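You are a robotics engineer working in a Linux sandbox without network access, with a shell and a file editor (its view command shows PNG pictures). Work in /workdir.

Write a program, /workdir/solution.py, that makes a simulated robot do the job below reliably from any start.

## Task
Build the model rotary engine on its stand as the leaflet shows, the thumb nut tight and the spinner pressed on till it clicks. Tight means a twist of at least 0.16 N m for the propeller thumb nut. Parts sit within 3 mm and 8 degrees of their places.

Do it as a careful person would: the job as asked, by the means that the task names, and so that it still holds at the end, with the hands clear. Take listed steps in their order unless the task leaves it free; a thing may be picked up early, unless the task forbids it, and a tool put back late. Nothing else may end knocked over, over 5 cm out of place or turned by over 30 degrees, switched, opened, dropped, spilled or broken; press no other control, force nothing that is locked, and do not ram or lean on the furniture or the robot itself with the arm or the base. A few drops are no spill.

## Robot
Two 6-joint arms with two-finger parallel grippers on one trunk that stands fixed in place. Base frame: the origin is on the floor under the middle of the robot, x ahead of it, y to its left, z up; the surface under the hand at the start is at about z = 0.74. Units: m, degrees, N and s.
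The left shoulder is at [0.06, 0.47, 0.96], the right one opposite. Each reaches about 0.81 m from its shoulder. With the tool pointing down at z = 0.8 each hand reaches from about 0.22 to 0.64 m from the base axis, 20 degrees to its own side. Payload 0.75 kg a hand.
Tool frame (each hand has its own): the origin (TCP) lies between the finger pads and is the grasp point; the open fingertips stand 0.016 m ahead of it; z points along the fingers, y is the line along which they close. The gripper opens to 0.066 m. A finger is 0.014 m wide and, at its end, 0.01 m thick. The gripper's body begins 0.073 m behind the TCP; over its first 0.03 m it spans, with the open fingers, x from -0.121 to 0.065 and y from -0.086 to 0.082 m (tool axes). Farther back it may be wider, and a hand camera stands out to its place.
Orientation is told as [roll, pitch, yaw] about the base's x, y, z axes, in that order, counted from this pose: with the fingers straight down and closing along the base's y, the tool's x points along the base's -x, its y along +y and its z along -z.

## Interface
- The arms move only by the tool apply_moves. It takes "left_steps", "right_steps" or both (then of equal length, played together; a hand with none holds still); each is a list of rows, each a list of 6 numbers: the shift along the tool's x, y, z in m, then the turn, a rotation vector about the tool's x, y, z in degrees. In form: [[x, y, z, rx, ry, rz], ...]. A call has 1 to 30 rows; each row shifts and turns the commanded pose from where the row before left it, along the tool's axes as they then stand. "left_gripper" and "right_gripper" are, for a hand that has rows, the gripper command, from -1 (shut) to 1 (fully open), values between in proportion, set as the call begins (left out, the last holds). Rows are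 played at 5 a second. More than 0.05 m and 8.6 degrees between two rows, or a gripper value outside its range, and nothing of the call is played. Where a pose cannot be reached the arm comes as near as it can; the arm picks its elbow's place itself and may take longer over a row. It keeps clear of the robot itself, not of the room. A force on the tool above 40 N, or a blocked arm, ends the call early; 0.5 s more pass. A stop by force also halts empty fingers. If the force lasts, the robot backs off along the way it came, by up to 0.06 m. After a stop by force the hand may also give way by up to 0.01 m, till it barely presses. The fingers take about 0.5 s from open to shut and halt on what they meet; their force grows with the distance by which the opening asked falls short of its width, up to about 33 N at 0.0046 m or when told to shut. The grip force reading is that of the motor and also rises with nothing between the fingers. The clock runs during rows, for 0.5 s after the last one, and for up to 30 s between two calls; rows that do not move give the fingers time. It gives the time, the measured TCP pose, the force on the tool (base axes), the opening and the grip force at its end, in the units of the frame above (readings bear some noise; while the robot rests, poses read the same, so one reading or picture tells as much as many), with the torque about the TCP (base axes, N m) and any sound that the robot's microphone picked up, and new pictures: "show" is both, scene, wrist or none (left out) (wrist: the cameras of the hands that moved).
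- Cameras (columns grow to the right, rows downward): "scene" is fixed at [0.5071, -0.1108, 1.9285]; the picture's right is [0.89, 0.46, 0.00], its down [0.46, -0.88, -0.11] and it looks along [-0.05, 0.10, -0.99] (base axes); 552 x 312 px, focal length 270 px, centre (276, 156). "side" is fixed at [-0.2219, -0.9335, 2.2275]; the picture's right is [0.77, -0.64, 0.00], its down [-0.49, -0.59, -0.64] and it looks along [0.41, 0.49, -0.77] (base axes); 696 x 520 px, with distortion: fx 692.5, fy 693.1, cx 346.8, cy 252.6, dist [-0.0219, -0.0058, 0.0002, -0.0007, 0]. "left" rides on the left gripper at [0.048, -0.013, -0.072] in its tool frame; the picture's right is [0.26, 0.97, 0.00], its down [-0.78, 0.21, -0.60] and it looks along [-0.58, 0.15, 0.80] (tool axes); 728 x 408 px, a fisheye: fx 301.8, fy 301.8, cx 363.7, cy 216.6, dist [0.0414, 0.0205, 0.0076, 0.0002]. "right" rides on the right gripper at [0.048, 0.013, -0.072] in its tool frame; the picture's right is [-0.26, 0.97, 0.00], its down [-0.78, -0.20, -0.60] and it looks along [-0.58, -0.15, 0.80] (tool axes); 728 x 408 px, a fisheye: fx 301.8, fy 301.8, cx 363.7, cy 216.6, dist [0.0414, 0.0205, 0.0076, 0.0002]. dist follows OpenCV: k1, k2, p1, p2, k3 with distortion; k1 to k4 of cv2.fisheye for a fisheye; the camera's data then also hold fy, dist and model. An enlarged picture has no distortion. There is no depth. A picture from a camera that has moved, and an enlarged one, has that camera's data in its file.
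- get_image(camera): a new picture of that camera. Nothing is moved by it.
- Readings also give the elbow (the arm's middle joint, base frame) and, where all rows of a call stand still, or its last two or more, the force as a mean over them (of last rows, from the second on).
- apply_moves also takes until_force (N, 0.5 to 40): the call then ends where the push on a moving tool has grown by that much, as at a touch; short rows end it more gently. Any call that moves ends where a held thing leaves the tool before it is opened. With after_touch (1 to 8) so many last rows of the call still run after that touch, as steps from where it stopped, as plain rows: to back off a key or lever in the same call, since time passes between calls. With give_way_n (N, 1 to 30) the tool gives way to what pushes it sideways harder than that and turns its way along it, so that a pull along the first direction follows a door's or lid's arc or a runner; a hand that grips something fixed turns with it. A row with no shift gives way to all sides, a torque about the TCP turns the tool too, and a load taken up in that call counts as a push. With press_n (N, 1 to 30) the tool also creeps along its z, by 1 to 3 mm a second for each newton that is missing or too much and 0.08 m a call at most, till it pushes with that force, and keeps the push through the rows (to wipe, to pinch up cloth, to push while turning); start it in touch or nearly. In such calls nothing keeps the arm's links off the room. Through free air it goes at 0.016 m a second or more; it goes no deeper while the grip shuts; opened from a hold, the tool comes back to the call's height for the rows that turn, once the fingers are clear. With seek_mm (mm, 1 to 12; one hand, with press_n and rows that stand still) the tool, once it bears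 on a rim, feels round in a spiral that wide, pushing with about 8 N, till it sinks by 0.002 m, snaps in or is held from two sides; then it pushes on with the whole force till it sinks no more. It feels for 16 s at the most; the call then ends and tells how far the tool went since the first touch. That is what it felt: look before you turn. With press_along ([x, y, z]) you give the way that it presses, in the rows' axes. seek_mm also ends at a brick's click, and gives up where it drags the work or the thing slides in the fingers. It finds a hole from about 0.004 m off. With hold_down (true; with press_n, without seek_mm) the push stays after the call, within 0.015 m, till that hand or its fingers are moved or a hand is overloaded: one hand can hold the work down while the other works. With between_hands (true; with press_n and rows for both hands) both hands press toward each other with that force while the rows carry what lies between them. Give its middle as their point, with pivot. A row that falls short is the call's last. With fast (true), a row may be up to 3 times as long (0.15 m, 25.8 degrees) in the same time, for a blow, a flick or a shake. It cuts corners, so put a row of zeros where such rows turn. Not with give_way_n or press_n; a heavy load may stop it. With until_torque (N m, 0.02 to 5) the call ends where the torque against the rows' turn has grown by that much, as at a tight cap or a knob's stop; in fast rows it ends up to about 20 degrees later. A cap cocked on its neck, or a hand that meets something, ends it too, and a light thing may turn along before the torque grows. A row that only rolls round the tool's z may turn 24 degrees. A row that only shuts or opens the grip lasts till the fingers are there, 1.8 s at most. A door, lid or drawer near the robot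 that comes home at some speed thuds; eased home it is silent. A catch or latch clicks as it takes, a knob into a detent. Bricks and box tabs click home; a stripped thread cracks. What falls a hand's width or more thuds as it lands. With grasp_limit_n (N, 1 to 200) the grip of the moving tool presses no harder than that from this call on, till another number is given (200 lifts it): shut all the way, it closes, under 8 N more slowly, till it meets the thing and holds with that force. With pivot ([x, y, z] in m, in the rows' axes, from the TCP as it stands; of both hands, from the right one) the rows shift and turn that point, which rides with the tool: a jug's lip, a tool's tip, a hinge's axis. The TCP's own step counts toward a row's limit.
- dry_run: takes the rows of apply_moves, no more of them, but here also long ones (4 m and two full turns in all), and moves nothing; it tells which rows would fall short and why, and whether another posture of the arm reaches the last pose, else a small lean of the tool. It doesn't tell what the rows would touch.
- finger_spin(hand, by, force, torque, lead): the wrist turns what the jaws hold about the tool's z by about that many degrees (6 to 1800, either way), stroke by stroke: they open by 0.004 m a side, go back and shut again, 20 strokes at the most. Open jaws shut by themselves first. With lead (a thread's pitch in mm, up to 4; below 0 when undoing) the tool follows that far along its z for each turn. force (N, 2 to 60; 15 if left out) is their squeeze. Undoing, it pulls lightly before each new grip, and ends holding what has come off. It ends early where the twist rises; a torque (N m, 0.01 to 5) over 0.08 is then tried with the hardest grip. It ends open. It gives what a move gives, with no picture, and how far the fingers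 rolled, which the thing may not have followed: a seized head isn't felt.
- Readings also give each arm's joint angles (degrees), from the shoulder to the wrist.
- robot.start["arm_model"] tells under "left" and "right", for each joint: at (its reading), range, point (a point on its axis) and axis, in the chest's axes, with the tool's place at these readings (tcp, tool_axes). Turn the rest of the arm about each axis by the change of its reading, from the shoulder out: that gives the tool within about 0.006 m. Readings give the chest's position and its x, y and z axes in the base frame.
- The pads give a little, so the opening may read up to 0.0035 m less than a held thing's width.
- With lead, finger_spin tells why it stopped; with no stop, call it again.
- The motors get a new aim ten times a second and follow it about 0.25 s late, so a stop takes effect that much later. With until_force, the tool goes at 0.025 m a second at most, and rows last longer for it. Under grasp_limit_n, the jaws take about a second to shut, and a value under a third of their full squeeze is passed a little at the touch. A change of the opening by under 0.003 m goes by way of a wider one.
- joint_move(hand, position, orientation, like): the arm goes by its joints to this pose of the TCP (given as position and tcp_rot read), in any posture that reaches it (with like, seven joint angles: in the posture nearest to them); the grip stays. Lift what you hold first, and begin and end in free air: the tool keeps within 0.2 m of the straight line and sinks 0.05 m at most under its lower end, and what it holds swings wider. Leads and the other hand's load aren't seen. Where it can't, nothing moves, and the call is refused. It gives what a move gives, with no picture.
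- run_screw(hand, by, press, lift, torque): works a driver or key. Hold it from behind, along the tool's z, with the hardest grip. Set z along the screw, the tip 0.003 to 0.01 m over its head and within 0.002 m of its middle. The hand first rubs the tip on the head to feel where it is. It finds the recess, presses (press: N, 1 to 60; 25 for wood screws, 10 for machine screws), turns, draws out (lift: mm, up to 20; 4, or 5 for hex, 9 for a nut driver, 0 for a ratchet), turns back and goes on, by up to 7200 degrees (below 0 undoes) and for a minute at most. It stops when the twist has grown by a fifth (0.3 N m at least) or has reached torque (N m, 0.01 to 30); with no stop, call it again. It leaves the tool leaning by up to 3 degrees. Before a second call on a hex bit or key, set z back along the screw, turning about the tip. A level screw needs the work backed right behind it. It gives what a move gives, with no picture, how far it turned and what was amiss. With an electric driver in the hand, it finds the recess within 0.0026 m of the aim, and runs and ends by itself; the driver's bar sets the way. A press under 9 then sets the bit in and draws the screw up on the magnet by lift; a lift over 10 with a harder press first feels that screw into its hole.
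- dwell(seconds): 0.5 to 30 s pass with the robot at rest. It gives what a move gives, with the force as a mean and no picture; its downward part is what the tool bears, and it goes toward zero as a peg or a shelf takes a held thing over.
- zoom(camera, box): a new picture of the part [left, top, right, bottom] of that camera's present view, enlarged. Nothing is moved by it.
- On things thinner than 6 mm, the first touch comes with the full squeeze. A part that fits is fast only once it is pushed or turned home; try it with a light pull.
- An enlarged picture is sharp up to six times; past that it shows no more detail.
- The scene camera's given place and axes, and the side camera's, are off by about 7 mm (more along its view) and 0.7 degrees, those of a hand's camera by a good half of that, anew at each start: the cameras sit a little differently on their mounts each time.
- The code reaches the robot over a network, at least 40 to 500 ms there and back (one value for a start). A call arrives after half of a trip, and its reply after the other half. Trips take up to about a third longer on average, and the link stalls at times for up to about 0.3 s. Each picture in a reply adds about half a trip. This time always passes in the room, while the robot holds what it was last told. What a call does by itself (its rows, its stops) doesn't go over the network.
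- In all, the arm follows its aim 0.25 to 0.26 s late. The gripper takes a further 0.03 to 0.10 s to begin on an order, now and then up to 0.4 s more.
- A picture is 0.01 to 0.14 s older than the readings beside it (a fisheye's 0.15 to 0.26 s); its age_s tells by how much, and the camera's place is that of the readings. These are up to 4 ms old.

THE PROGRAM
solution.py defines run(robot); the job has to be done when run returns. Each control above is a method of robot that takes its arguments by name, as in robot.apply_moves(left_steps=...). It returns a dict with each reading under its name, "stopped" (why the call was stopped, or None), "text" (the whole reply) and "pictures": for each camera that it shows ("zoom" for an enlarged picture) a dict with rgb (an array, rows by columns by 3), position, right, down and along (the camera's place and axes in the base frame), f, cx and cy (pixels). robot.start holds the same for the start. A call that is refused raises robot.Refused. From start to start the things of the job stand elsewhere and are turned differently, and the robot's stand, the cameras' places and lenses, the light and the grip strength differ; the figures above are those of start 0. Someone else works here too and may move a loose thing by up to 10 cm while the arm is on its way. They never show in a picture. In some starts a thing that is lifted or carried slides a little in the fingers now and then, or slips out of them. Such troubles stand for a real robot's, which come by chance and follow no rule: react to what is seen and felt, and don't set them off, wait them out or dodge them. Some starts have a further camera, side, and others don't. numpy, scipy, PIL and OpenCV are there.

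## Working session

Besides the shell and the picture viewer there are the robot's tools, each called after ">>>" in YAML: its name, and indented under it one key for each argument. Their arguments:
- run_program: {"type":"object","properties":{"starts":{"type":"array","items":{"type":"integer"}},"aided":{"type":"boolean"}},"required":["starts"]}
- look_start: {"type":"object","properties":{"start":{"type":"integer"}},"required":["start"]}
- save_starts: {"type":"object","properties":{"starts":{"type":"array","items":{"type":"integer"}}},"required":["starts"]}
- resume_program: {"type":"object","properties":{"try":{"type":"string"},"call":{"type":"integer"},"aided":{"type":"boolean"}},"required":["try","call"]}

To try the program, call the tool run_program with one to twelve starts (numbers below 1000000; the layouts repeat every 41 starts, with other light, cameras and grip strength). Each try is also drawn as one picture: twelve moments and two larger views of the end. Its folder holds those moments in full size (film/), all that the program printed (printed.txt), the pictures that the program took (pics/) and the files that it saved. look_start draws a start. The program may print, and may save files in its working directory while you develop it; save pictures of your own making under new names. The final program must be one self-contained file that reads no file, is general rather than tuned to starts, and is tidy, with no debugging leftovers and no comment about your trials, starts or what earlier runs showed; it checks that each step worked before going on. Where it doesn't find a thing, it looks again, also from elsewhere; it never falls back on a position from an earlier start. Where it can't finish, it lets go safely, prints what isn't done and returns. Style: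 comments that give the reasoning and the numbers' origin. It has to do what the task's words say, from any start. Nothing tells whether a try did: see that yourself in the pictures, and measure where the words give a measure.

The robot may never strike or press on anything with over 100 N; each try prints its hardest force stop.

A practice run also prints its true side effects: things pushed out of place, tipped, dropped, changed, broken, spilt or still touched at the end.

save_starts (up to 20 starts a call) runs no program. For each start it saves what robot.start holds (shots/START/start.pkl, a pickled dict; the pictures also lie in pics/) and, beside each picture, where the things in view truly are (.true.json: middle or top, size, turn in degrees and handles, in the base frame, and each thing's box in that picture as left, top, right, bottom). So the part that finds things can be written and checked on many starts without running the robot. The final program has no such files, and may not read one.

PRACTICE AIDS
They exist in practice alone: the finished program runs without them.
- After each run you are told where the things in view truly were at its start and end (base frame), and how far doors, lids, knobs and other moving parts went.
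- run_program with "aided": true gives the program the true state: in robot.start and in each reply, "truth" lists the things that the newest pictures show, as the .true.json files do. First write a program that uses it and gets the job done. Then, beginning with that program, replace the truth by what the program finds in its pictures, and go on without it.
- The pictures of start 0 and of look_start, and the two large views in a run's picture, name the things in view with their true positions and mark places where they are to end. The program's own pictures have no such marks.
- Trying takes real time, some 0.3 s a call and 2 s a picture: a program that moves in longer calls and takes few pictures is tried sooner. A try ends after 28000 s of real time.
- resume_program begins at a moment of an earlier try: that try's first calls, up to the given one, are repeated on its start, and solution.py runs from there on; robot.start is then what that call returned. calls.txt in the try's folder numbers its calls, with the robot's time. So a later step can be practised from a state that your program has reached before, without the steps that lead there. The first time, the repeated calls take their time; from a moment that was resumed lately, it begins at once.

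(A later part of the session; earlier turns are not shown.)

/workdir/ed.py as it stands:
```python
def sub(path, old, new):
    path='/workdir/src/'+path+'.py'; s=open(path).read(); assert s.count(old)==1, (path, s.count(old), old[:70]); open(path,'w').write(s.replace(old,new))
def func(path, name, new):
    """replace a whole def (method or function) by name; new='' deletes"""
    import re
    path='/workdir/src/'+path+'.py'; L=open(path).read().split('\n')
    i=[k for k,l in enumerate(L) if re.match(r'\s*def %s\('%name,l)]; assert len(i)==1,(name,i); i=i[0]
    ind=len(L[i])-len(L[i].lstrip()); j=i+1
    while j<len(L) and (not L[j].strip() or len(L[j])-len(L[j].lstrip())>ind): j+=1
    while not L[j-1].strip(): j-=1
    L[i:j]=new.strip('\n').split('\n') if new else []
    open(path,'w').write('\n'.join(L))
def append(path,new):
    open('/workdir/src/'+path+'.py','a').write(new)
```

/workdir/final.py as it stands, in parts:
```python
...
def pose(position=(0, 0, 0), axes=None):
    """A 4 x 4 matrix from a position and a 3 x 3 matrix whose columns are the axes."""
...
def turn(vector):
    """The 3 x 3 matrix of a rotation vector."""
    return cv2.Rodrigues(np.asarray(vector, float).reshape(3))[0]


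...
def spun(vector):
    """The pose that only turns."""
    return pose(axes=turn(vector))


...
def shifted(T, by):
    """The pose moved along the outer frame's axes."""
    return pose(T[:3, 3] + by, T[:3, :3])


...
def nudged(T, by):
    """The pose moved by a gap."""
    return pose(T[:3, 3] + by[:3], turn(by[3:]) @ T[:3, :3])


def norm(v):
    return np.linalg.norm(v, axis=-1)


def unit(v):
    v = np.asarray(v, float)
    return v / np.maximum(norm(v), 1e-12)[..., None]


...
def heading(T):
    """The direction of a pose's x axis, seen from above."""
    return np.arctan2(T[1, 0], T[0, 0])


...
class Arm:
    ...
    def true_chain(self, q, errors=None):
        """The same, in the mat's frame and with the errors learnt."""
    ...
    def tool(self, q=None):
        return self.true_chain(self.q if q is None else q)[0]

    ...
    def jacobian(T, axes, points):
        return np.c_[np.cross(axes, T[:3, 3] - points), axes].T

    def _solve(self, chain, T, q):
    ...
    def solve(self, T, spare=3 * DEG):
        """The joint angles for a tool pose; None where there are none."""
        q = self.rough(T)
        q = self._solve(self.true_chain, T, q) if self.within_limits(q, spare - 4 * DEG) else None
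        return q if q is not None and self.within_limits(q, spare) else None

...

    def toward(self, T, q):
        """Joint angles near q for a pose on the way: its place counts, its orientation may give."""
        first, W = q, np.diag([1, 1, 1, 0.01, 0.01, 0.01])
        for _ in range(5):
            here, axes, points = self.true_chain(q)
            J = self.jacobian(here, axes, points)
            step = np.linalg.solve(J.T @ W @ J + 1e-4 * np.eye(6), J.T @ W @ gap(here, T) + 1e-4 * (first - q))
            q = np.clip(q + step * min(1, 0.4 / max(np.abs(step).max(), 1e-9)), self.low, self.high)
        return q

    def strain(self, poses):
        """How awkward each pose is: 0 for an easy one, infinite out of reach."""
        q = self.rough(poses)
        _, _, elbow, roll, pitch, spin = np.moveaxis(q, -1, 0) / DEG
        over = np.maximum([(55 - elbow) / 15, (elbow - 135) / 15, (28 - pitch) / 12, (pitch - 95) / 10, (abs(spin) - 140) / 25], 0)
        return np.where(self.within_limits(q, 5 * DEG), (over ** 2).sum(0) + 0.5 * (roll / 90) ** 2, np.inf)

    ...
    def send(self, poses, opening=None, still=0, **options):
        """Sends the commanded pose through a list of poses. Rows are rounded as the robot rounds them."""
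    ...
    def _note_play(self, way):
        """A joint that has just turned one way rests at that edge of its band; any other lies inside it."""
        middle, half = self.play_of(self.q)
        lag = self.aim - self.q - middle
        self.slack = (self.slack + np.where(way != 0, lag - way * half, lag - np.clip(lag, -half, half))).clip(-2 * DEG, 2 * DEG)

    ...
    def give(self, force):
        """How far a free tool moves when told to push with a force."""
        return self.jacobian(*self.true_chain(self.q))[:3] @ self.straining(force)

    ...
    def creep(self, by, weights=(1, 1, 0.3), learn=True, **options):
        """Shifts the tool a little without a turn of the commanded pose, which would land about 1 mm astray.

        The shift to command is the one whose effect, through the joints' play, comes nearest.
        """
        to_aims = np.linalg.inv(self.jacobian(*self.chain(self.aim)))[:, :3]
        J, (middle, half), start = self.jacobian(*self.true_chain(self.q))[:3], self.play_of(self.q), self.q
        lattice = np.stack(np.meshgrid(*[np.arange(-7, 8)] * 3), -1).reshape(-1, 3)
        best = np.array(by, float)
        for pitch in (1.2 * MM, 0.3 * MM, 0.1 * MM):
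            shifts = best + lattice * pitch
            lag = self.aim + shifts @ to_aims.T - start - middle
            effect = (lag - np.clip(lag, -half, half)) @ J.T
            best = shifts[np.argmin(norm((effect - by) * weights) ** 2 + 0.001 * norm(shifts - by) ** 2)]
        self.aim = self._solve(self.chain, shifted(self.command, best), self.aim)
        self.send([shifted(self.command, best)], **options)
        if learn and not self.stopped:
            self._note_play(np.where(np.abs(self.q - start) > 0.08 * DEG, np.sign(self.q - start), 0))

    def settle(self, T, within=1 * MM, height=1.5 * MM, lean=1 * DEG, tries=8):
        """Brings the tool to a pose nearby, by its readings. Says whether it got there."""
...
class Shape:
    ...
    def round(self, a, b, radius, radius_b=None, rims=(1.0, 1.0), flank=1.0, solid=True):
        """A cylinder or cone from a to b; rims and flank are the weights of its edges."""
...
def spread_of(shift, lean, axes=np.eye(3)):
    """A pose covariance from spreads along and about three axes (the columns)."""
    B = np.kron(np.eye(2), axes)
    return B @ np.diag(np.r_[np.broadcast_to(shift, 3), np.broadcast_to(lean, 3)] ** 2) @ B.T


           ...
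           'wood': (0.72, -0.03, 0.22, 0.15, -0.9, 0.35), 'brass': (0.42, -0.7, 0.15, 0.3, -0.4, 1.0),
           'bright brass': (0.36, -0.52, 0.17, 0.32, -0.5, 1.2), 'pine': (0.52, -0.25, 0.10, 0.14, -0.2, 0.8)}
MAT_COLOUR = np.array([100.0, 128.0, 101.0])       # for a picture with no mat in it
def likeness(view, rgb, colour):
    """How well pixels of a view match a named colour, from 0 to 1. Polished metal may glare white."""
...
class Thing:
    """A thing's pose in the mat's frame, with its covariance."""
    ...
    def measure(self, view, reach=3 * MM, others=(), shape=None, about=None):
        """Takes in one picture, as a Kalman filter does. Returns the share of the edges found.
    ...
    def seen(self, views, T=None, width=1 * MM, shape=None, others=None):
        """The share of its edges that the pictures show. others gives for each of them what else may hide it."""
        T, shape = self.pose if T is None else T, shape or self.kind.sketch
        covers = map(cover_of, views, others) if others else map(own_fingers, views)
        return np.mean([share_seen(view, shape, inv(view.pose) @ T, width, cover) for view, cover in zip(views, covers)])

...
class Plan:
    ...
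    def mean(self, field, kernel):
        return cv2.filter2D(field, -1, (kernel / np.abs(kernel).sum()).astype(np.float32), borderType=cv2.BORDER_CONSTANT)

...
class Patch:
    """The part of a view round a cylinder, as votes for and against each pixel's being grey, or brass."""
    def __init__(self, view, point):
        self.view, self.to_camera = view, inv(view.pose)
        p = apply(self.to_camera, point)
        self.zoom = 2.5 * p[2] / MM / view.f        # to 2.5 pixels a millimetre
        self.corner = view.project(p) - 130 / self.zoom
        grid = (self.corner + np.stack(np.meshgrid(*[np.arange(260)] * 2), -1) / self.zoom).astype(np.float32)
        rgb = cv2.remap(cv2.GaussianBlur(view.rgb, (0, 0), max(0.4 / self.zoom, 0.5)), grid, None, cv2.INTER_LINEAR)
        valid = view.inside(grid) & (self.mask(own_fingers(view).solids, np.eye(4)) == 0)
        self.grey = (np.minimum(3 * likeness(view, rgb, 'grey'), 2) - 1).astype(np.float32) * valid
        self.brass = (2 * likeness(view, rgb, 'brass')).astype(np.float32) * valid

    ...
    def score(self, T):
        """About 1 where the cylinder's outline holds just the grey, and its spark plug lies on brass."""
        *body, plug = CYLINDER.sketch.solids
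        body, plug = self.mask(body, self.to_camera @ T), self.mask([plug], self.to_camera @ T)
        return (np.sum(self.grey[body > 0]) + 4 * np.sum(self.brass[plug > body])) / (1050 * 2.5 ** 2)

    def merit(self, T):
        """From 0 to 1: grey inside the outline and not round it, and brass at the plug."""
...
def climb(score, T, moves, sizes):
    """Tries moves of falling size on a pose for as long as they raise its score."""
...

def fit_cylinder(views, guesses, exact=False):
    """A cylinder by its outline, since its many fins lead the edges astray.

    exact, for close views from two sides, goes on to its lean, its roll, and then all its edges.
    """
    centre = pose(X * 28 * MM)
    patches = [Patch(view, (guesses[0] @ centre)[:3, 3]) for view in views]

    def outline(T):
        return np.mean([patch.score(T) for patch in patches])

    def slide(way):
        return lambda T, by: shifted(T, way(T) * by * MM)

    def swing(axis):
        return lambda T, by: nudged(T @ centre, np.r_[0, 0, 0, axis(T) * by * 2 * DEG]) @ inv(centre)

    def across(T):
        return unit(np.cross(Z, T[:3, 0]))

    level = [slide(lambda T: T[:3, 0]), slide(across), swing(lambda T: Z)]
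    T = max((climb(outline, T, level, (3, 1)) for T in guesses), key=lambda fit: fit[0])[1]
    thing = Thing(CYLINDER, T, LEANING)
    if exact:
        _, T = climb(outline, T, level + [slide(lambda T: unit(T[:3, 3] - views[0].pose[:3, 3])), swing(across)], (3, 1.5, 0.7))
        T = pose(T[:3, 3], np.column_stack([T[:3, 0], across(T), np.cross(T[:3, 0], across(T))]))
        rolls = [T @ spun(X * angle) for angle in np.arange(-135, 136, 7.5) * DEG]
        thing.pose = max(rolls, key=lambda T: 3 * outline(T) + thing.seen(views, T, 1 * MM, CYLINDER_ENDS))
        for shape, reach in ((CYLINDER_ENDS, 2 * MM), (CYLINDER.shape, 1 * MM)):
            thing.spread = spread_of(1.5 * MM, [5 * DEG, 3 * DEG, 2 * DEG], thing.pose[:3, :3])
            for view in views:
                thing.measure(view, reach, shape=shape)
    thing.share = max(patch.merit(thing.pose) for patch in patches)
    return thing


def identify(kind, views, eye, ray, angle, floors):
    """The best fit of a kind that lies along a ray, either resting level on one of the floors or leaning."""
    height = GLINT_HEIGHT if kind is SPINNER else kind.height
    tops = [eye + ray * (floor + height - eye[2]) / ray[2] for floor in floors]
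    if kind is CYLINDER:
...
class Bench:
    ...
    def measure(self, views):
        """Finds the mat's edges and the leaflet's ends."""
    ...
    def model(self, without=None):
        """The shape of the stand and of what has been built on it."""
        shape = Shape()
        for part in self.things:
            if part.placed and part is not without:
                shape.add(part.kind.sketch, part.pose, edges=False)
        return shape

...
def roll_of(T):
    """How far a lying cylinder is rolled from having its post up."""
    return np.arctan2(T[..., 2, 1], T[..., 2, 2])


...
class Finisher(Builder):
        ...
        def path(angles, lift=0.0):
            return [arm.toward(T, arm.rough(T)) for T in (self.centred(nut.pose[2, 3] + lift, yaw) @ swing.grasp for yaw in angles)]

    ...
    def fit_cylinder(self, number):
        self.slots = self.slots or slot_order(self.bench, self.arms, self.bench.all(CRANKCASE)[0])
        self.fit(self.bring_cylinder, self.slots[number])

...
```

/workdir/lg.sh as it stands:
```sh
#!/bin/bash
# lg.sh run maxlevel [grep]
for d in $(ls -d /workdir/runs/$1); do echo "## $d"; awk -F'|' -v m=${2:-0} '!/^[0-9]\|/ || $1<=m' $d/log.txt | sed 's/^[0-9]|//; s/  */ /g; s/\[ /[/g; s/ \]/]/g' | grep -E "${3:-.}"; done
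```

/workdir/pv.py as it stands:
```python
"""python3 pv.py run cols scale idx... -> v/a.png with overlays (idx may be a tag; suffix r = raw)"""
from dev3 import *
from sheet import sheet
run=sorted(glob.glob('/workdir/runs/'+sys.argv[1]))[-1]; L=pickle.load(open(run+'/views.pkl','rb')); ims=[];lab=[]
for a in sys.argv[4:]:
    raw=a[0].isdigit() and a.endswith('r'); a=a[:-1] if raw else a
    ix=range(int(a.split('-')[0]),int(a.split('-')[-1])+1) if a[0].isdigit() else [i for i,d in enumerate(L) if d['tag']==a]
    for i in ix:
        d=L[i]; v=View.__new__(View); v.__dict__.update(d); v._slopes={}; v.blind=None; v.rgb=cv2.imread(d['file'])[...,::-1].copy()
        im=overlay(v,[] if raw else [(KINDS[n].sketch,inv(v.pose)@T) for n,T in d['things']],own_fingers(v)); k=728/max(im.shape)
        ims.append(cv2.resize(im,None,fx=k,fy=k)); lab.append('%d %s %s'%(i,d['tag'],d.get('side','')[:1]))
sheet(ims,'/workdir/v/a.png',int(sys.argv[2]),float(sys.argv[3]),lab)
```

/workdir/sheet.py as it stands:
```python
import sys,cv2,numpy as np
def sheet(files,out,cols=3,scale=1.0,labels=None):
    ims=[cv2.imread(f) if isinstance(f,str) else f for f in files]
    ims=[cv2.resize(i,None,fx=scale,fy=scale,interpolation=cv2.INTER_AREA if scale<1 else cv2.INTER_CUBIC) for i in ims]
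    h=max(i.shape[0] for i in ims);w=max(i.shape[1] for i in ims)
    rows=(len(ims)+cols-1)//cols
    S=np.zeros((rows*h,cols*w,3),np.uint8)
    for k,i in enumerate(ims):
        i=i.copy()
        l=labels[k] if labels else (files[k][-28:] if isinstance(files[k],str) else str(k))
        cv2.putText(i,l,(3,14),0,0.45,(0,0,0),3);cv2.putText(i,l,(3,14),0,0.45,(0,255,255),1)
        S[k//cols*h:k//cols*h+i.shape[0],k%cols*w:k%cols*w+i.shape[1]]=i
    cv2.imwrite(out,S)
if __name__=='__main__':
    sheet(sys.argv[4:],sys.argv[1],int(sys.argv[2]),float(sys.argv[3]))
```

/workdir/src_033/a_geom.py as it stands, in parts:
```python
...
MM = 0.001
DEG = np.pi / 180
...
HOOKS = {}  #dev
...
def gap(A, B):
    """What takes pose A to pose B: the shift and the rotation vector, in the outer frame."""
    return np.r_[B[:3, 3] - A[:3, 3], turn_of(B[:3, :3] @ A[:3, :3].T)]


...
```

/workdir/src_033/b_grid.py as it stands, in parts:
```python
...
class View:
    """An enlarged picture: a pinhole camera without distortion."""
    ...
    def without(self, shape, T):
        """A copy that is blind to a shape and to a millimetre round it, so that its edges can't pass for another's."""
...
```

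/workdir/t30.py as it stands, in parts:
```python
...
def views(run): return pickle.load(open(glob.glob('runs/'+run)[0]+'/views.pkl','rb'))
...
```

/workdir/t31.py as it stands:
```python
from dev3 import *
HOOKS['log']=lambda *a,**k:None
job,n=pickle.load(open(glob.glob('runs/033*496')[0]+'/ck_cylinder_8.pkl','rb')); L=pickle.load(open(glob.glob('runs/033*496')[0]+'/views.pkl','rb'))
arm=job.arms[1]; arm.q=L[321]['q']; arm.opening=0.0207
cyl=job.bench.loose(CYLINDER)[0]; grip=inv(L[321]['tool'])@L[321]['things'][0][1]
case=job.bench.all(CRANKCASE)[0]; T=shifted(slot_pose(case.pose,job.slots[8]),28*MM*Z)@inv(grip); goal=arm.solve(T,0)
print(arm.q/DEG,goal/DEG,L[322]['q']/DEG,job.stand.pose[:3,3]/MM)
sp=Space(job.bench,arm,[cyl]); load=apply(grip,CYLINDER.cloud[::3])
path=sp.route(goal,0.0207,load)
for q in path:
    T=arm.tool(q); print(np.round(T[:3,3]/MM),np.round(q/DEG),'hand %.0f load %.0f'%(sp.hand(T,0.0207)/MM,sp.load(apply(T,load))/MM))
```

```bash
cd /workdir; cp -r src src_033b; ./lg.sh '033*492' 2 | grep -E 'inspect|TROUBLE|STEP|^42.*(cyl|stand)' | cut -c1-130 | head -60; cat t26.py
```

```text
43|83 STEP room round the stand
56|129 pic 14 inspect
56|129 pic 15 inspect
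56|129 inspect cylinder [593.15 77.15 9.47] z [-0.1 -0.01 0.99] merit 0.74
103|212 pic 22 inspect
103|212 pic 23 inspect
103|212 inspect cylinder [596.28 44.49 14.21] z [0.07 -0.24 0.97] merit 0.52
103|212 TROUBLE no hand can take the cylinder as it lies
131|261 pic 30 inspect
131|261 pic 31 inspect
131|261 inspect cylinder [596.64 44.43 14.41] z [0.07 -0.25 0.96] merit 0.55
131|261 TROUBLE no hand can take the cylinder as it lies
159|306 pic 38 inspect
159|306 pic 39 inspect
159|306 inspect cylinder [596.32 44.52 15.27] z [0.04 -0.26 0.97] merit 0.55
159|306 TROUBLE no hand can take the cylinder as it lies
173|334 STEP mounting ring
184|350 pic 46 inspect
184|350 pic 47 inspect
184|350 inspect mounting ring [612.58 278.22 0.13] z [-0. -0. 1.] merit 0.88
251|447 STEP intake pipe ring
265|470 pic 60 inspect
265|470 pic 61 inspect
265|470 inspect intake pipe ring [573.39 424.24 -0.16] z [0. 0. 1.] merit 0.71
331|575 STEP crankcase
342|601 pic 74 inspect
342|601 pic 75 inspect
342|601 inspect crankcase [470.07 -247.74 0.31] z [-0. -0. 1.] merit 0.89
416|697 STEP cylinder 1
427|728 pic 88 inspect
427|728 pic 89 inspect
427|728 inspect cylinder [594.86 181.45 10.49] z [-0.7 -0. 0.71] merit 0.72
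427|728 choose cylinder left cost 5.0 lean -38 z [0. -0.61 -0.79] tip [24. -3. -4.] at [527. 33. 66.] roll 0 9
519|862 STEP cylinder 2
530|890 pic 106 inspect
530|890 pic 107 inspect
530|890 inspect cylinder [276.71 185.73 10.58] z [0. -0. 1.] merit 0.81
569|961 pic 114 inspect
569|961 pic 115 inspect
569|961 inspect cylinder [395.66 -52.71 10.25] z [-0.7 -0.01 0.71] merit 0.74
650|1076 STEP cylinder 3
661|1095 pic 132 inspect
661|1095 pic 133 inspect
661|1095 inspect cylinder [448.14 145.73 10.23] z [-0. 0. 1.] merit 0.78
701|1173 pic 140 inspect
701|1173 pic 141 inspect
701|1173 inspect cylinder [394.29 83.36 10.58] z [0.7 -0.01 0.71] merit 0.75
774|1291 STEP cylinder 4
791|1318 pic 158 inspect
791|1318 pic 159 inspect
791|1318 inspect cylinder [597.23 37.84 13.05] z [0.4 -0.21 0.89] merit 0.51
791|1318 TROUBLE no hand can take the cylinder as it lies
816|1366 pic 166 inspect
816|1366 pic 167 inspect
816|1366 inspect cylinder [597.69 38.1 11.56] z [0.31 -0.21 0.93] merit 0.53
816|1366 TROUBLE no hand can take the cylinder as it lies
840|1413 pic 174 inspect
840|1413 pic 175 inspect
840|1413 inspect cylinder [598.11 40.44 11.98] z [-0.96 -0.01 -0.29] merit 0.52
840|1413 TROUBLE no hand can take the cylinder as it lies
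import sys,time,resource; sys.path.insert(0,'/workdir')
from dev3 import *
HOOKS['log']=lambda *a,**k:0
if len(sys.argv)>1: cv2.setNumThreads(1)
run='runs/031_start451'
job,n=pickle.load(open(run+'/ck_survey.pkl','rb'))
L=pickle.load(open(run+'/views.pkl','rb'))
def view(i):
    d=L[i]; v=View.__new__(View); v.__dict__.update(d); v._lines=None; v.blind=None; v.doubt=np.zeros((6,6)); v.rgb=cv2.imread(d['file'])[...,::-1].copy(); return v
V=[view(i) for i,d in enumerate(L) if d['tag']=='survey']
t,w=time.process_time(),time.time()
b=Bench(job.bench.middle,job.arms); b.search(V)
print(len(b.things),time.process_time()-t,time.time()-w,resource.getrusage(0).ru_maxrss//1024)
b.all(STAND)[0].placed=True
for pair in((32,33),(40,41)):
    b.things=[t for t in b.things if not(t.kind is CYLINDER and norm(t.middle[:2]-[.598,.027])<.03)]
    vs=[view(i).without(b.model(),np.eye(4)) for i in pair]
    f=b.search(vs,[CYLINDER])
    for t in f: e=fit_cylinder(vs,[t.pose],True); print(t.pose[:3,3]/MM,t.merit,e.pose[:3,3]/MM,e.pose[:3,2])
```

```bash
cd /workdir; ./lg.sh '033*492' 1 | grep -E '^4[23]\|.*(cyl|stand)' | cut -c1-100; python3 pv.py '033*492' 3 0.6 14 22 23 158 159 175
```

```text
43|83 stand [505.18 20.39 -0.07] yaw 31 tilt 0 merit 0.70
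43|83 cylinder [377.21 419.24 10.5] yaw -8 tilt 0 merit 0.82
43|83 cylinder [276.28 186.15 10.5] yaw 6 tilt 0 merit 0.80
43|83 cylinder [337.03 296.13 10.5] yaw 128 tilt 0 merit 0.80
43|83 cylinder [524.08 299.84 10.5] yaw -152 tilt 0 merit 0.80
43|83 cylinder [535.61 194.52 10.5] yaw 92 tilt 0 merit 0.77
43|83 cylinder [494. 177.44 10.5] yaw -66 tilt 0 merit 0.76
43|83 cylinder [447.71 146.54 10.5] yaw -176 tilt 0 merit 0.76
43|83 cylinder [598.87 54.54 10.5] yaw -90 tilt 0 merit 0.71
43|83 cylinder [595.15 77.13 10.5] yaw 80 tilt 0 merit 0.68
43|83 STEP room round the stand
```

View /workdir/v/a.png

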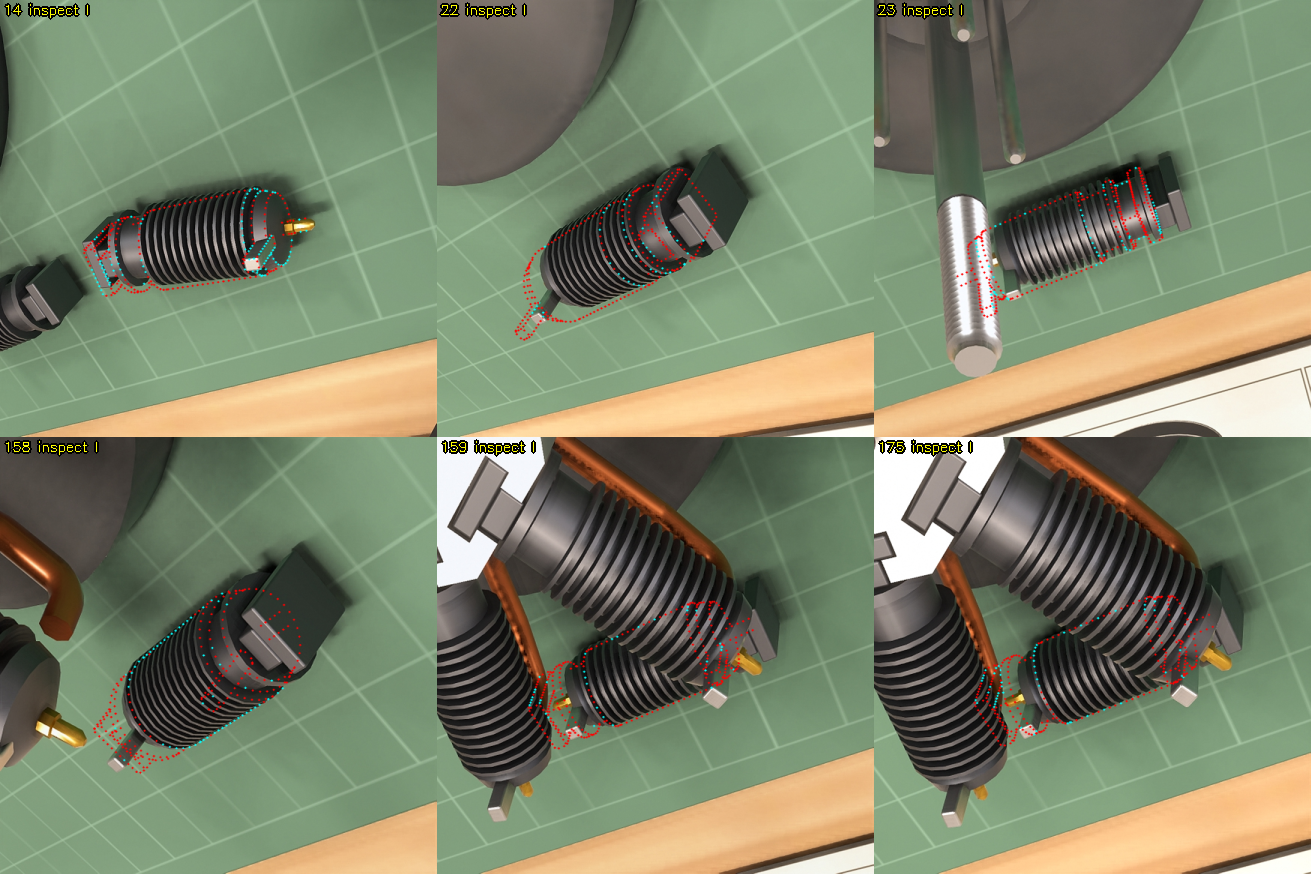

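```bash
cd /workdir; sed -n 1,60p src/b_grid.py | grep -n -A12 -E 'def without|def slopes_at|def inside'; grep -n "blind" src/*.py; cat > t33.py <<'E'
import sys,time; sys.path.insert(0,'/workdir')
from dev3 import *
HOOKS['log']=lambda *a,**k:0
cv2.setNumThreads(1)
def load(run):
    run=glob.glob('runs/'+run)[0]; L=pickle.load(open(run+'/views.pkl','rb'))
    cks=sorted(((pickle.load(open(f,'rb'))) for f in glob.glob(run+'/ck_*.pkl')),key=lambda c:c[1])
    return L,cks
def view(d):
    v=View.__new__(View); v.__dict__.update(d); v._lines=None; v.blind=None; v.doubt=np.zeros((6,6)); v.rgb=cv2.imread(d['file'])[...,::-1].copy(); return v
def cases(run):
    L,cks=load(run)
    for i,d in enumerate(L[:-1]):
        if d['tag']=='inspect' and L[i+1]['tag']=='inspect' and L[i+1]['call']==d['call'] and d['things'] and d['things'][0][0]=='cylinder':
            job=[c for c in cks if c[1]<=d['call']][-1][0]
            nxt=[e for e in L[i+2:i+6] if e['tag']=='before' and e['things'][0][0]=='cylinder']
            yield i,job,[view(x).without(job.bench.model(),np.eye(4)) for x in L[i:i+2]],d['things'][0][1],nxt[0]['things'][0][1] if nxt else None
if __name__=='__main__':
  for run in sys.argv[1:]:
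    for i,job,vs,T,B in cases(run):
        t=time.process_time(); g=pose(T[:3,3]*[1,1,0]+Z*(10.5*MM if T[2,3]>5*MM else 1.5*MM),turn(Z*heading(T))); e=fit_cylinder(vs,[g],True)
        ref=B if B is not None else T
        print(run[-3:],i,np.round(e.pose[:3,3]/MM),'roll %.0f'%(roll_of(e.pose)/DEG),'pitch %.0f'%(e.pose[2,0]/DEG),'merit %.2f'%e.share,'edges %.2f'%e.seen(vs,width=0.6*MM,shape=CYLINDER.shape),'off %.1f mm %.1f deg'%(norm(gap(ref,e.pose)[:3])/MM,norm(gap(ref,e.pose)[3:])/DEG),'ref' if B is not None else '','%.1fs'%(time.process_time()-t),flush=True)
E
(python3 t33.py '033*492' '033*493' '033*503' > o1.txt &  python3 t33.py '033*494' '033*531' '033*514' > o2.txt; wait); cat o1.txt o2.txt | awk '{print}' | awk '{ for(i=1;i<=NF;i++) if($i=="edges") e=$(i+1); else if($i=="off") o=$(i+1); if(e<0.55||o>1.5) print; n++; s+=e} END{print n,s/n}'
```

```text
27:    def inside(self, pixels, margin=0):
28-        within = np.all((pixels >= margin) & (pixels <= self.size - 1 - margin), -1)
29-        if self.blind is not None:
30-            column, row = np.moveaxis(np.clip(pixels, 0, self.size - 1).astype(int), -1, 0)
31-            within &= ~self.blind[row, column]
32-        return within
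33-
34:    def without(self, shape, T):
35-        """A copy that is blind to a shape and to a millimetre round it, so that its edges can't pass for another's."""
36-        T, mask = inv(self.pose) @ T, np.zeros(self.rgb.shape[:2], np.uint8)
37-        for *_, corners in shape.solids:
38-            pixels = np.clip(self.project(apply(T, corners)), -9000, 9000).astype(np.int32)
39-            cv2.fillConvexPoly(mask, cv2.convexHull(pixels), 1)
40-        other = copy.copy(self)
41-        other.blind = cv2.distanceTransform(1 - mask, cv2.DIST_L2, 3) < 2 + 0.8 * MM * self.f / norm(T[:3, 3])
42-        return other
43-
44-    @functools.lru_cache(maxsize=10)
45-    def slopes(self, level):
46-        """Each colour's slope along columns and rows, and the brightness, in the picture halved so many times."""
--
54:    def slopes_at(self, level, grid):
55-        return [cv2.remap(field, grid.astype(np.float32), None, cv2.INTER_LINEAR).astype(np.float32) for field in self.slopes(level)]
56-
57-    def grid_lines(self, distance):
58-        """Points on the mat's pale lines, each as its ray and the normal of the plane through the line."""
59-        if self._lines is None:
60-            # Work at a scale where a line (under 1 mm wide) is about two pixels wide.
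src/b_grid.py:17:        self.blind = None                   # pixels that are not to be looked at
src/b_grid.py:29:        if self.blind is not None:
src/b_grid.py:31:            within &= ~self.blind[row, column]
src/b_grid.py:35:        """A copy that is blind to a shape and to a millimetre round it, so that its edges can't pass for another's."""
src/b_grid.py:41:        other.blind = cv2.distanceTransform(1 - mask, cv2.DIST_L2, 3) < 2 + 0.8 * MM * self.f / norm(T[:3, 3])
src/b_grid.py:50:        for slope in slopes if self.blind is not None else ():
src/b_grid.py:51:            slope[cv2.resize(self.blind.astype(np.uint8), small.shape[1::-1], interpolation=cv2.INTER_NEAREST) > 0] = 0
492 22 [598.  43.  15.] roll -1 pitch -16 merit 0.60 edges 0.41 off 4.6 mm 16.1 deg  1.0s
492 30 [604.  -8.   0.] roll 113 pitch 11 merit 0.60 edges 0.39 off 10.4 mm 113.4 deg  0.7s
492 38 [604.  -8.   0.] roll 109 pitch 9 merit 0.57 edges 0.38 off 11.0 mm 109.4 deg  0.7s
492 158 [600.  -1.   6.] roll -53 pitch 9 merit 0.50 edges 0.42 off 10.4 mm 53.5 deg  0.9s
492 166 [601.  -7.   4.] roll 26 pitch 11 merit 0.57 edges 0.40 off 6.5 mm 28.1 deg  0.7s
492 174 [602.  -8.   3.] roll 12 pitch 10 merit 0.57 edges 0.45 off 8.6 mm 16.9 deg  0.8s
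492 182 [601.  -5.   4.] roll 10 pitch 13 merit 0.56 edges 0.40 off 8.7 mm 18.0 deg  0.8s
492 190 [601.  -0.   7.] roll -39 pitch 12 merit 0.54 edges 0.40 off 9.1 mm 40.2 deg  0.8s
492 198 [603. -14.   1.] roll 2 pitch 9 merit 0.58 edges 0.43 off 11.4 mm 10.5 deg  0.7s
493 89 [373. 427.   3.] roll -11 pitch -0 merit 0.74 edges 0.29 off 1.2 mm 1.1 deg ref 0.7s
493 109 [370. 427.  13.] roll -0 pitch -9 merit 0.77 edges 0.48 off 6.7 mm 11.5 deg ref 0.8s
493 167 [335. 246.  15.] roll 1 pitch -11 merit 0.82 edges 0.49 off 0.7 mm 0.5 deg ref 0.9s
503 56 [349. 491.  14.] roll 1 pitch -10 merit 0.85 edges 0.48 off 0.9 mm 1.2 deg ref 1.0s
503 228 [271. 439.  -1.] roll -91 pitch 2 merit 0.85 edges 0.54 off 2.7 mm 91.1 deg  1.2s
494 64 [268. 463.   1.] roll -113 pitch -0 merit 0.75 edges 0.47 off 1.1 mm 1.2 deg ref 1.0s
494 118 [321. -81.   8.] roll -45 pitch 2 merit 0.80 edges 0.53 off 2.1 mm 1.8 deg ref 0.8s
494 168 [381. 268.   9.] roll -7 pitch 8 merit 0.57 edges 0.42 off 0.6 mm 0.6 deg ref 0.9s
494 260 [474. 481.   4.] roll 21 pitch 11 merit 0.76 edges 0.42 off 3.2 mm 6.7 deg ref 0.9s
531 59 [317. 384.  12.] roll 0 pitch -4 merit 0.85 edges 0.53 off 0.9 mm 3.7 deg ref 0.9s
531 171 [380. 435.  14.] roll 1 pitch -11 merit 0.83 edges 0.49 off 4.2 mm 10.8 deg ref 1.0s
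514 181 [474. 239.  11.] roll -0 pitch 0 merit 0.77 edges 0.47 off 0.7 mm 0.3 deg ref 0.9s
514 255 [440. 456.   5.] roll -8 pitch 7 merit 0.69 edges 0.34 off 6.9 mm 13.7 deg ref 1.0s
113 0.651593
```

```bash
cd /workdir; cat > p1.py <<'E'
from ed import *
sub('g_find',"""'bright brass': (0.36, -0.52, 0.17, 0.32, -0.5, 1.2), 'pine': (0.52, -0.25, 0.10, 0.14, -0.2, 0.8)}""",
"""'bright brass': (0.36, -0.52, 0.17, 0.32, -0.5, 1.2), 'pine': (0.52, -0.25, 0.10, 0.14, -0.2, 0.8),
           'mirrored mat': (0.05, 0.08, 0.25, 0.25, -3, -0.95)}""")
sub('g_find',"""        self.grey = (np.minimum(3 * likeness(view, rgb, 'grey'), 2) - 1).astype(np.float32) * valid
""","""        grey = np.maximum(np.minimum(3 * likeness(view, rgb, 'grey'), 2), 1.6 * likeness(view, rgb, 'mirrored mat'))
        self.grey = (grey - 1).astype(np.float32) * valid
""")
func('g_find','fit_cylinder','''
def fit_cylinder(views, guesses, exact=False):
    """A cylinder by its outline, since its many fins lead the edges astray.

    exact, for close views from two sides, goes on to its lean, its roll, and then all its edges.
    """
    centre = pose(X * 28 * MM)
    patches = [Patch(view, (guesses[0] @ centre)[:3, 3]) for view in views]

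    def outline(T):
        return np.mean([patch.score(T) for patch in patches])

    def slide(way):
        return lambda T, by: shifted(T, way(T) * by * MM)

    def swing(axis):
        return lambda T, by: nudged(T @ centre, np.r_[0, 0, 0, axis(T) * by * 2 * DEG]) @ inv(centre)

    def across(T):
        return unit(np.cross(Z, T[:3, 0]))

    def unrolled(T):
        return pose(T[:3, 3], np.column_stack([T[:3, 0], across(T), np.cross(T[:3, 0], across(T))]))

    def refined(T):
        fit = Thing(CYLINDER, T, None)
        for shape, reach in ((CYLINDER_ENDS, 2 * MM), (CYLINDER.shape, 1 * MM)):
            fit.spread = spread_of(1.5 * MM, [5 * DEG, 3 * DEG, 2 * DEG], fit.pose[:3, :3])
            for view in views:
                fit.measure(view, reach, shape=shape)
        fit.share = fit.seen(views, width=0.6 * MM)
        return fit

    level = [slide(lambda T: T[:3, 0]), slide(across), swing(lambda T: Z)]
    flat = max((climb(outline, T, level, (3, 1)) for T in guesses), key=lambda fit: fit[0])[1]
    thing = Thing(CYLINDER, flat, LEANING)
    if exact:
        _, T = climb(outline, flat, level + [slide(lambda T: unit(T[:3, 3] - views[0].pose[:3, 3])), swing(across)], (3, 1.5, 0.7))
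        rolls = [unrolled(T) @ spun(X * angle) for angle in np.arange(-135, 136, 7.5) * DEG]
        fits = [refined(max(rolls, key=lambda T: 3 * outline(T) + thing.seen(views, T, 1 * MM, CYLINDER_ENDS)))]
        if fits[0].share < 0.6:     # a hidden or shiny end may have misled the outline, so the edges get their own try
            seeds = [unrolled(base) @ pose(X * along * MM, turn(X * roll * DEG))
                     for base in (flat, T) for along in range(-12, 13, 2) for roll in range(-90, 91, 45)]
            seeds.sort(key=lambda T: -thing.seen(views, T, 1.5 * MM, CYLINDER_ENDS))
            fits += [refined(T) for T in seeds[:4]]
        thing = max(fits, key=lambda fit: fit.share)
    thing.share = max(patch.merit(thing.pose) for patch in patches)
    return thing
''')
E
python3 p1.py; (python3 t33.py '033*492' '033*493' '033*503' > n1.txt &  python3 t33.py '033*494' '033*531' '033*514' > n2.txt; wait); cat n1.txt n2.txt | awk '{ for(i=1;i<=NF;i++) if($i=="edges") e=$(i+1); else if($i=="off") o=$(i+1); if(e<0.55||o>1.5||$1==492&&$2<200) print; n++; s+=e} END{print n,s/n}'
```

```text
492 14 [593.  77.  10.] roll 0 pitch 0 merit 0.81 edges 0.76 off 0.6 mm 5.0 deg ref 1.0s
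492 22 [598.  54.  10.] roll 0 pitch 0 merit 0.64 edges 0.77 off 8.7 mm 2.7 deg  1.1s
492 30 [599.   1.  10.] roll -61 pitch 1 merit 0.60 edges 0.46 off 8.6 mm 60.8 deg  3.3s
492 38 [599.   1.  10.] roll -51 pitch -1 merit 0.61 edges 0.40 off 7.5 mm 50.8 deg  3.3s
492 88 [595. 181.  10.] roll 45 pitch -0 merit 0.81 edges 0.74 off 0.2 mm 0.3 deg ref 3.1s
492 106 [277. 186.  11.] roll 0 pitch -0 merit 0.83 edges 0.80 off 0.2 mm 0.2 deg ref 0.9s
492 114 [396. -53.  10.] roll -45 pitch -0 merit 0.82 edges 0.71 off 0.3 mm 0.1 deg ref 1.0s
492 132 [448. 146.  10.] roll 0 pitch -0 merit 0.82 edges 0.74 off 0.1 mm 0.2 deg ref 1.1s
492 140 [394.  83.  11.] roll -45 pitch -0 merit 0.82 edges 0.71 off 0.3 mm 0.4 deg ref 1.1s
492 158 [598.   9.  11.] roll 90 pitch 2 merit 0.52 edges 0.42 off 19.3 mm 90.4 deg  3.3s
492 166 [598.   9.  10.] roll 86 pitch 2 merit 0.51 edges 0.42 off 16.7 mm 86.4 deg  3.3s
492 174 [599.   2.  11.] roll -52 pitch 2 merit 0.57 edges 0.42 off 13.3 mm 52.1 deg  2.9s
492 182 [598.   2.  11.] roll -53 pitch 1 merit 0.58 edges 0.45 off 12.1 mm 52.5 deg  3.0s
492 190 [599.   4.  12.] roll -51 pitch -1 merit 0.59 edges 0.45 off 12.8 mm 51.0 deg  2.7s
492 198 [598.   9.  11.] roll 89 pitch 2 merit 0.51 edges 0.42 off 17.1 mm 89.0 deg  2.8s
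493 89 [370. 430.  14.] roll 3 pitch -20 merit 0.69 edges 0.50 off 11.9 mm 24.6 deg ref 3.5s
493 167 [336. 247.  11.] roll -0 pitch -0 merit 0.85 edges 0.76 off 4.2 mm 10.6 deg ref 0.8s
503 56 [349. 491.  10.] roll -0 pitch -0 merit 0.88 edges 0.73 off 3.7 mm 10.1 deg ref 1.0s
494 168 [380. 269.  10.] roll 0 pitch -0 merit 0.65 edges 0.73 off 2.0 mm 11.1 deg ref 1.1s
494 260 [474. 481.   4.] roll 21 pitch 11 merit 0.77 edges 0.42 off 3.2 mm 6.8 deg ref 3.3s
514 181 [474. 239.  11.] roll -0 pitch 0 merit 0.84 edges 0.47 off 0.7 mm 0.3 deg ref 3.4s
514 255 [440. 456.   5.] roll -8 pitch 7 merit 0.70 edges 0.34 off 6.9 mm 13.7 deg ref 3.1s
113 0.677168
```

```bash
cd /workdir; cat > p2.py <<'E'
from ed import *
sub('g_find',"""for base in (flat, T) for along in range(-12, 13, 2)""","""for base in (flat, flat @ centre @ spun(Z * np.pi) @ inv(centre), T) for along in range(-12, 13, 2)""")
# ---- arm
func('c_arm','toward','''
    def toward(self, T, q):
        """Joint angles near q for a pose on the way: its place counts, its orientation may give."""
        first, W = q, np.diag([1, 1, 1, 0.01, 0.01, 0.01])
        for _ in range(8):
            here, axes, points = self.true_chain(q)
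            J = self.jacobian(here, axes, points)
            H, g = J.T @ W @ J + 1e-4 * np.eye(6), J.T @ W @ gap(here, T) + 1e-4 * (first - q)
            step = np.linalg.solve(H, g)
            stuck = (q <= self.low) & (step < 0) | (q >= self.high) & (step > 0)
            step = np.linalg.solve(H + np.diag(1e3 * stuck), g)       # a joint at its limit leaves the work to the others
            q = np.clip(q + step * min(1, 0.4 / max(np.abs(step).max(), 1e-9)), self.low, self.high)
            if np.abs(step).max() < 0.01 * DEG:
                break
        return q
''')
sub('c_arm',"""        self.aim = self._solve(self.chain, shifted(self.command, best), self.aim)
        self.send([shifted(self.command, best)], **options)
        if learn and not self.stopped:
            self._note_play(np.where(np.abs(self.q - start) > 0.08 * DEG, np.sign(self.q - start), 0))
""","""        aim = self._solve(self.chain, shifted(self.command, best), self.aim)
        way, self.aim = np.sign(aim - self.aim), aim
        self.send([shifted(self.command, best)], **options)
        if learn and not self.stopped:      # a joint that turns against its aim has been pushed, and tells nothing of its play
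            self._note_play(np.where((self.q - start) * way > 0.08 * DEG, way, 0))
""")
func('c_arm','stir','''
    def stir(self, aloft, poses, free):
        """Lowers the tool while it goes to and fro through some poses, with a push that grows slowly from nothing.

        As long as it is more than free above them, it heads for the pose aloft instead.
        """
        done = 0
        for _ in range(len(poses) + 6):
            left = self.tool()[2, 3] - aloft[2, 3]
            if done == len(poses) or left < 0.3 * MM or self.stopped:
                return
            miss = gap(self.tool(), aloft if left > free else poses[done])
            done += left <= free
            self.creep(np.r_[miss[:2], -MM * (1.5 if left > free else min(0.4 + 0.4 * done, 2))], learn=left > free)
            log('   stir', done, gap(poses[0], self.tool()) / U, self.stopped or '', self.slack[1:3] / DEG, level=2)  #dev
''')
E
python3 p2.py; python3 t31.py | awk 'NR>36'; python3 t33.py '033*492' | head -4
```

```text
[514. 126. 208.] [ 38.  44.  43.  -1.  88. -80.] hand 27 load 34
[517. 125. 208.] [ 38.  45.  41.  -2.  89. -85.] hand 27 load 35
[519. 124. 208.] [ 38.  45.  39.  -2.  90. -89.] hand 27 load 36
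[521. 123. 208.] [ 38.  46.  37.  -3.  91. -93.] hand 27 load 36
[524. 122. 193.] [ 38.  47.  39.  -3.  89. -97.] hand 22 load 24
[526. 121. 193.] [  38.   48.   37.   -4.   90. -101.] hand 25 load 24
[528. 120. 196.] [  38.   49.   34.   -4.   91. -106.] hand 27 load 27
[531. 119. 200.] [  39.   50.   32.   -5.   93. -110.] hand 27 load 31
[533. 119. 204.] [  39.   51.   29.   -6.   94. -114.] hand 27 load 35
[535. 118. 194.] [  39.   52.   30.   -6.   93. -118.] hand 27 load 26
[536. 117. 197.] [  39.   53.   28.   -7.   94. -123.] hand 27 load 29
[538. 117. 201.] [  39.   52.   28.   -7.   93. -127.] hand 27 load 32
[539. 117. 205.] [  39.   52.   28.   -8.   93. -131.] hand 27 load 35
[541. 116. 194.] [  39.   53.   28.   -8.   92. -135.] hand 27 load 26
[543. 116. 198.] [  39.   53.   28.   -9.   92. -139.] hand 27 load 29
[544. 115. 187.] [  39.   54.   28.   -9.   91. -143.] hand 27 load 23
[546. 115. 176.] [  40.   55.   28.  -10.   91. -147.] hand 27 load 20
[548. 114. 166.] [  40.   56.   28.  -10.   90. -150.] hand 27 load 20
[548. 114. 166.] [  40.   56.   28.  -10.   90. -150.] hand 27 load 20
[549. 114. 146.] [  40.   58.   28.  -10.   89. -150.] hand 27 load 21
[549. 114. 126.] [  40.   59.   30.  -10.   87. -149.] hand 22 load 20
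[549. 113. 106.] [  40.   59.   33.  -10.   84. -149.] hand 8 load 10
492 14 [593.  77.  10.] roll 0 pitch 0 merit 0.81 edges 0.76 off 0.6 mm 5.0 deg ref 1.0s
492 22 [598.  54.  10.] roll 0 pitch 0 merit 0.64 edges 0.77 off 8.7 mm 2.7 deg  1.1s
492 30 [597.  54.  10.] roll 0 pitch 0 merit 0.67 edges 0.65 off 61.5 mm 177.6 deg  2.5s
492 38 [597.  54.  11.] roll 0 pitch -0 merit 0.66 edges 0.71 off 60.2 mm 179.6 deg  3.1sTraceback (most recent call last):
  File "/workdir/t33.py", line 23, in <module>
    print(run[-3:],i,np.round(e.pose[:3,3]/MM),'roll %.0f'%(roll_of(e.pose)/DEG),'pitch %.0f'%(e.pose[2,0]/DEG),'merit %.2f'%e.share,'edges %.2f'%e.seen(vs,width=0.6*MM,shape=CYLINDER.shape),'off %.1f mm %.1f deg'%(norm(gap(ref,e.pose)[:3])/MM,norm(gap(ref,e.pose)[3:])/DEG),'ref' if B is not None else '','%.1fs'%(time.process_time()-t),flush=True)
    ~~~~~^^^^^^^^^^^^^^^^^^^^^^^^^^^^^^^^^^^^^^^^^^^^^^^^^^^^^^^^^^^^^^^^^^^^^^^^^^^^^^^^^^^^^^^^^^^^^^^^^^^^^^^^^^^^^^^^^^^^^^^^^^^^^^^^^^^^^^^^^^^^^^^^^^^^^^^^^^^^^^^^^^^^^^^^^^^^^^^^^^^^^^^^^^^^^^^^^^^^^^^^^^^^^^^^^^^^^^^^^^^^^^^^^^^^^^^^^^^^^^^^^^^^^^^^^^^^^^^^^^^^^^^^^^^^^^^^^^^^^^^^^^^^^^^^^^^^^^^^^^^^^^^^^^^^^^^^^^^^^^^^^^^^^^^^^^^^^^^^^^^^
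BrokenPipeError: [Errno 32] Broken pipe
Exception ignored on flushing sys.stdout:
BrokenPipeError: [Errno 32] Broken pipe
```

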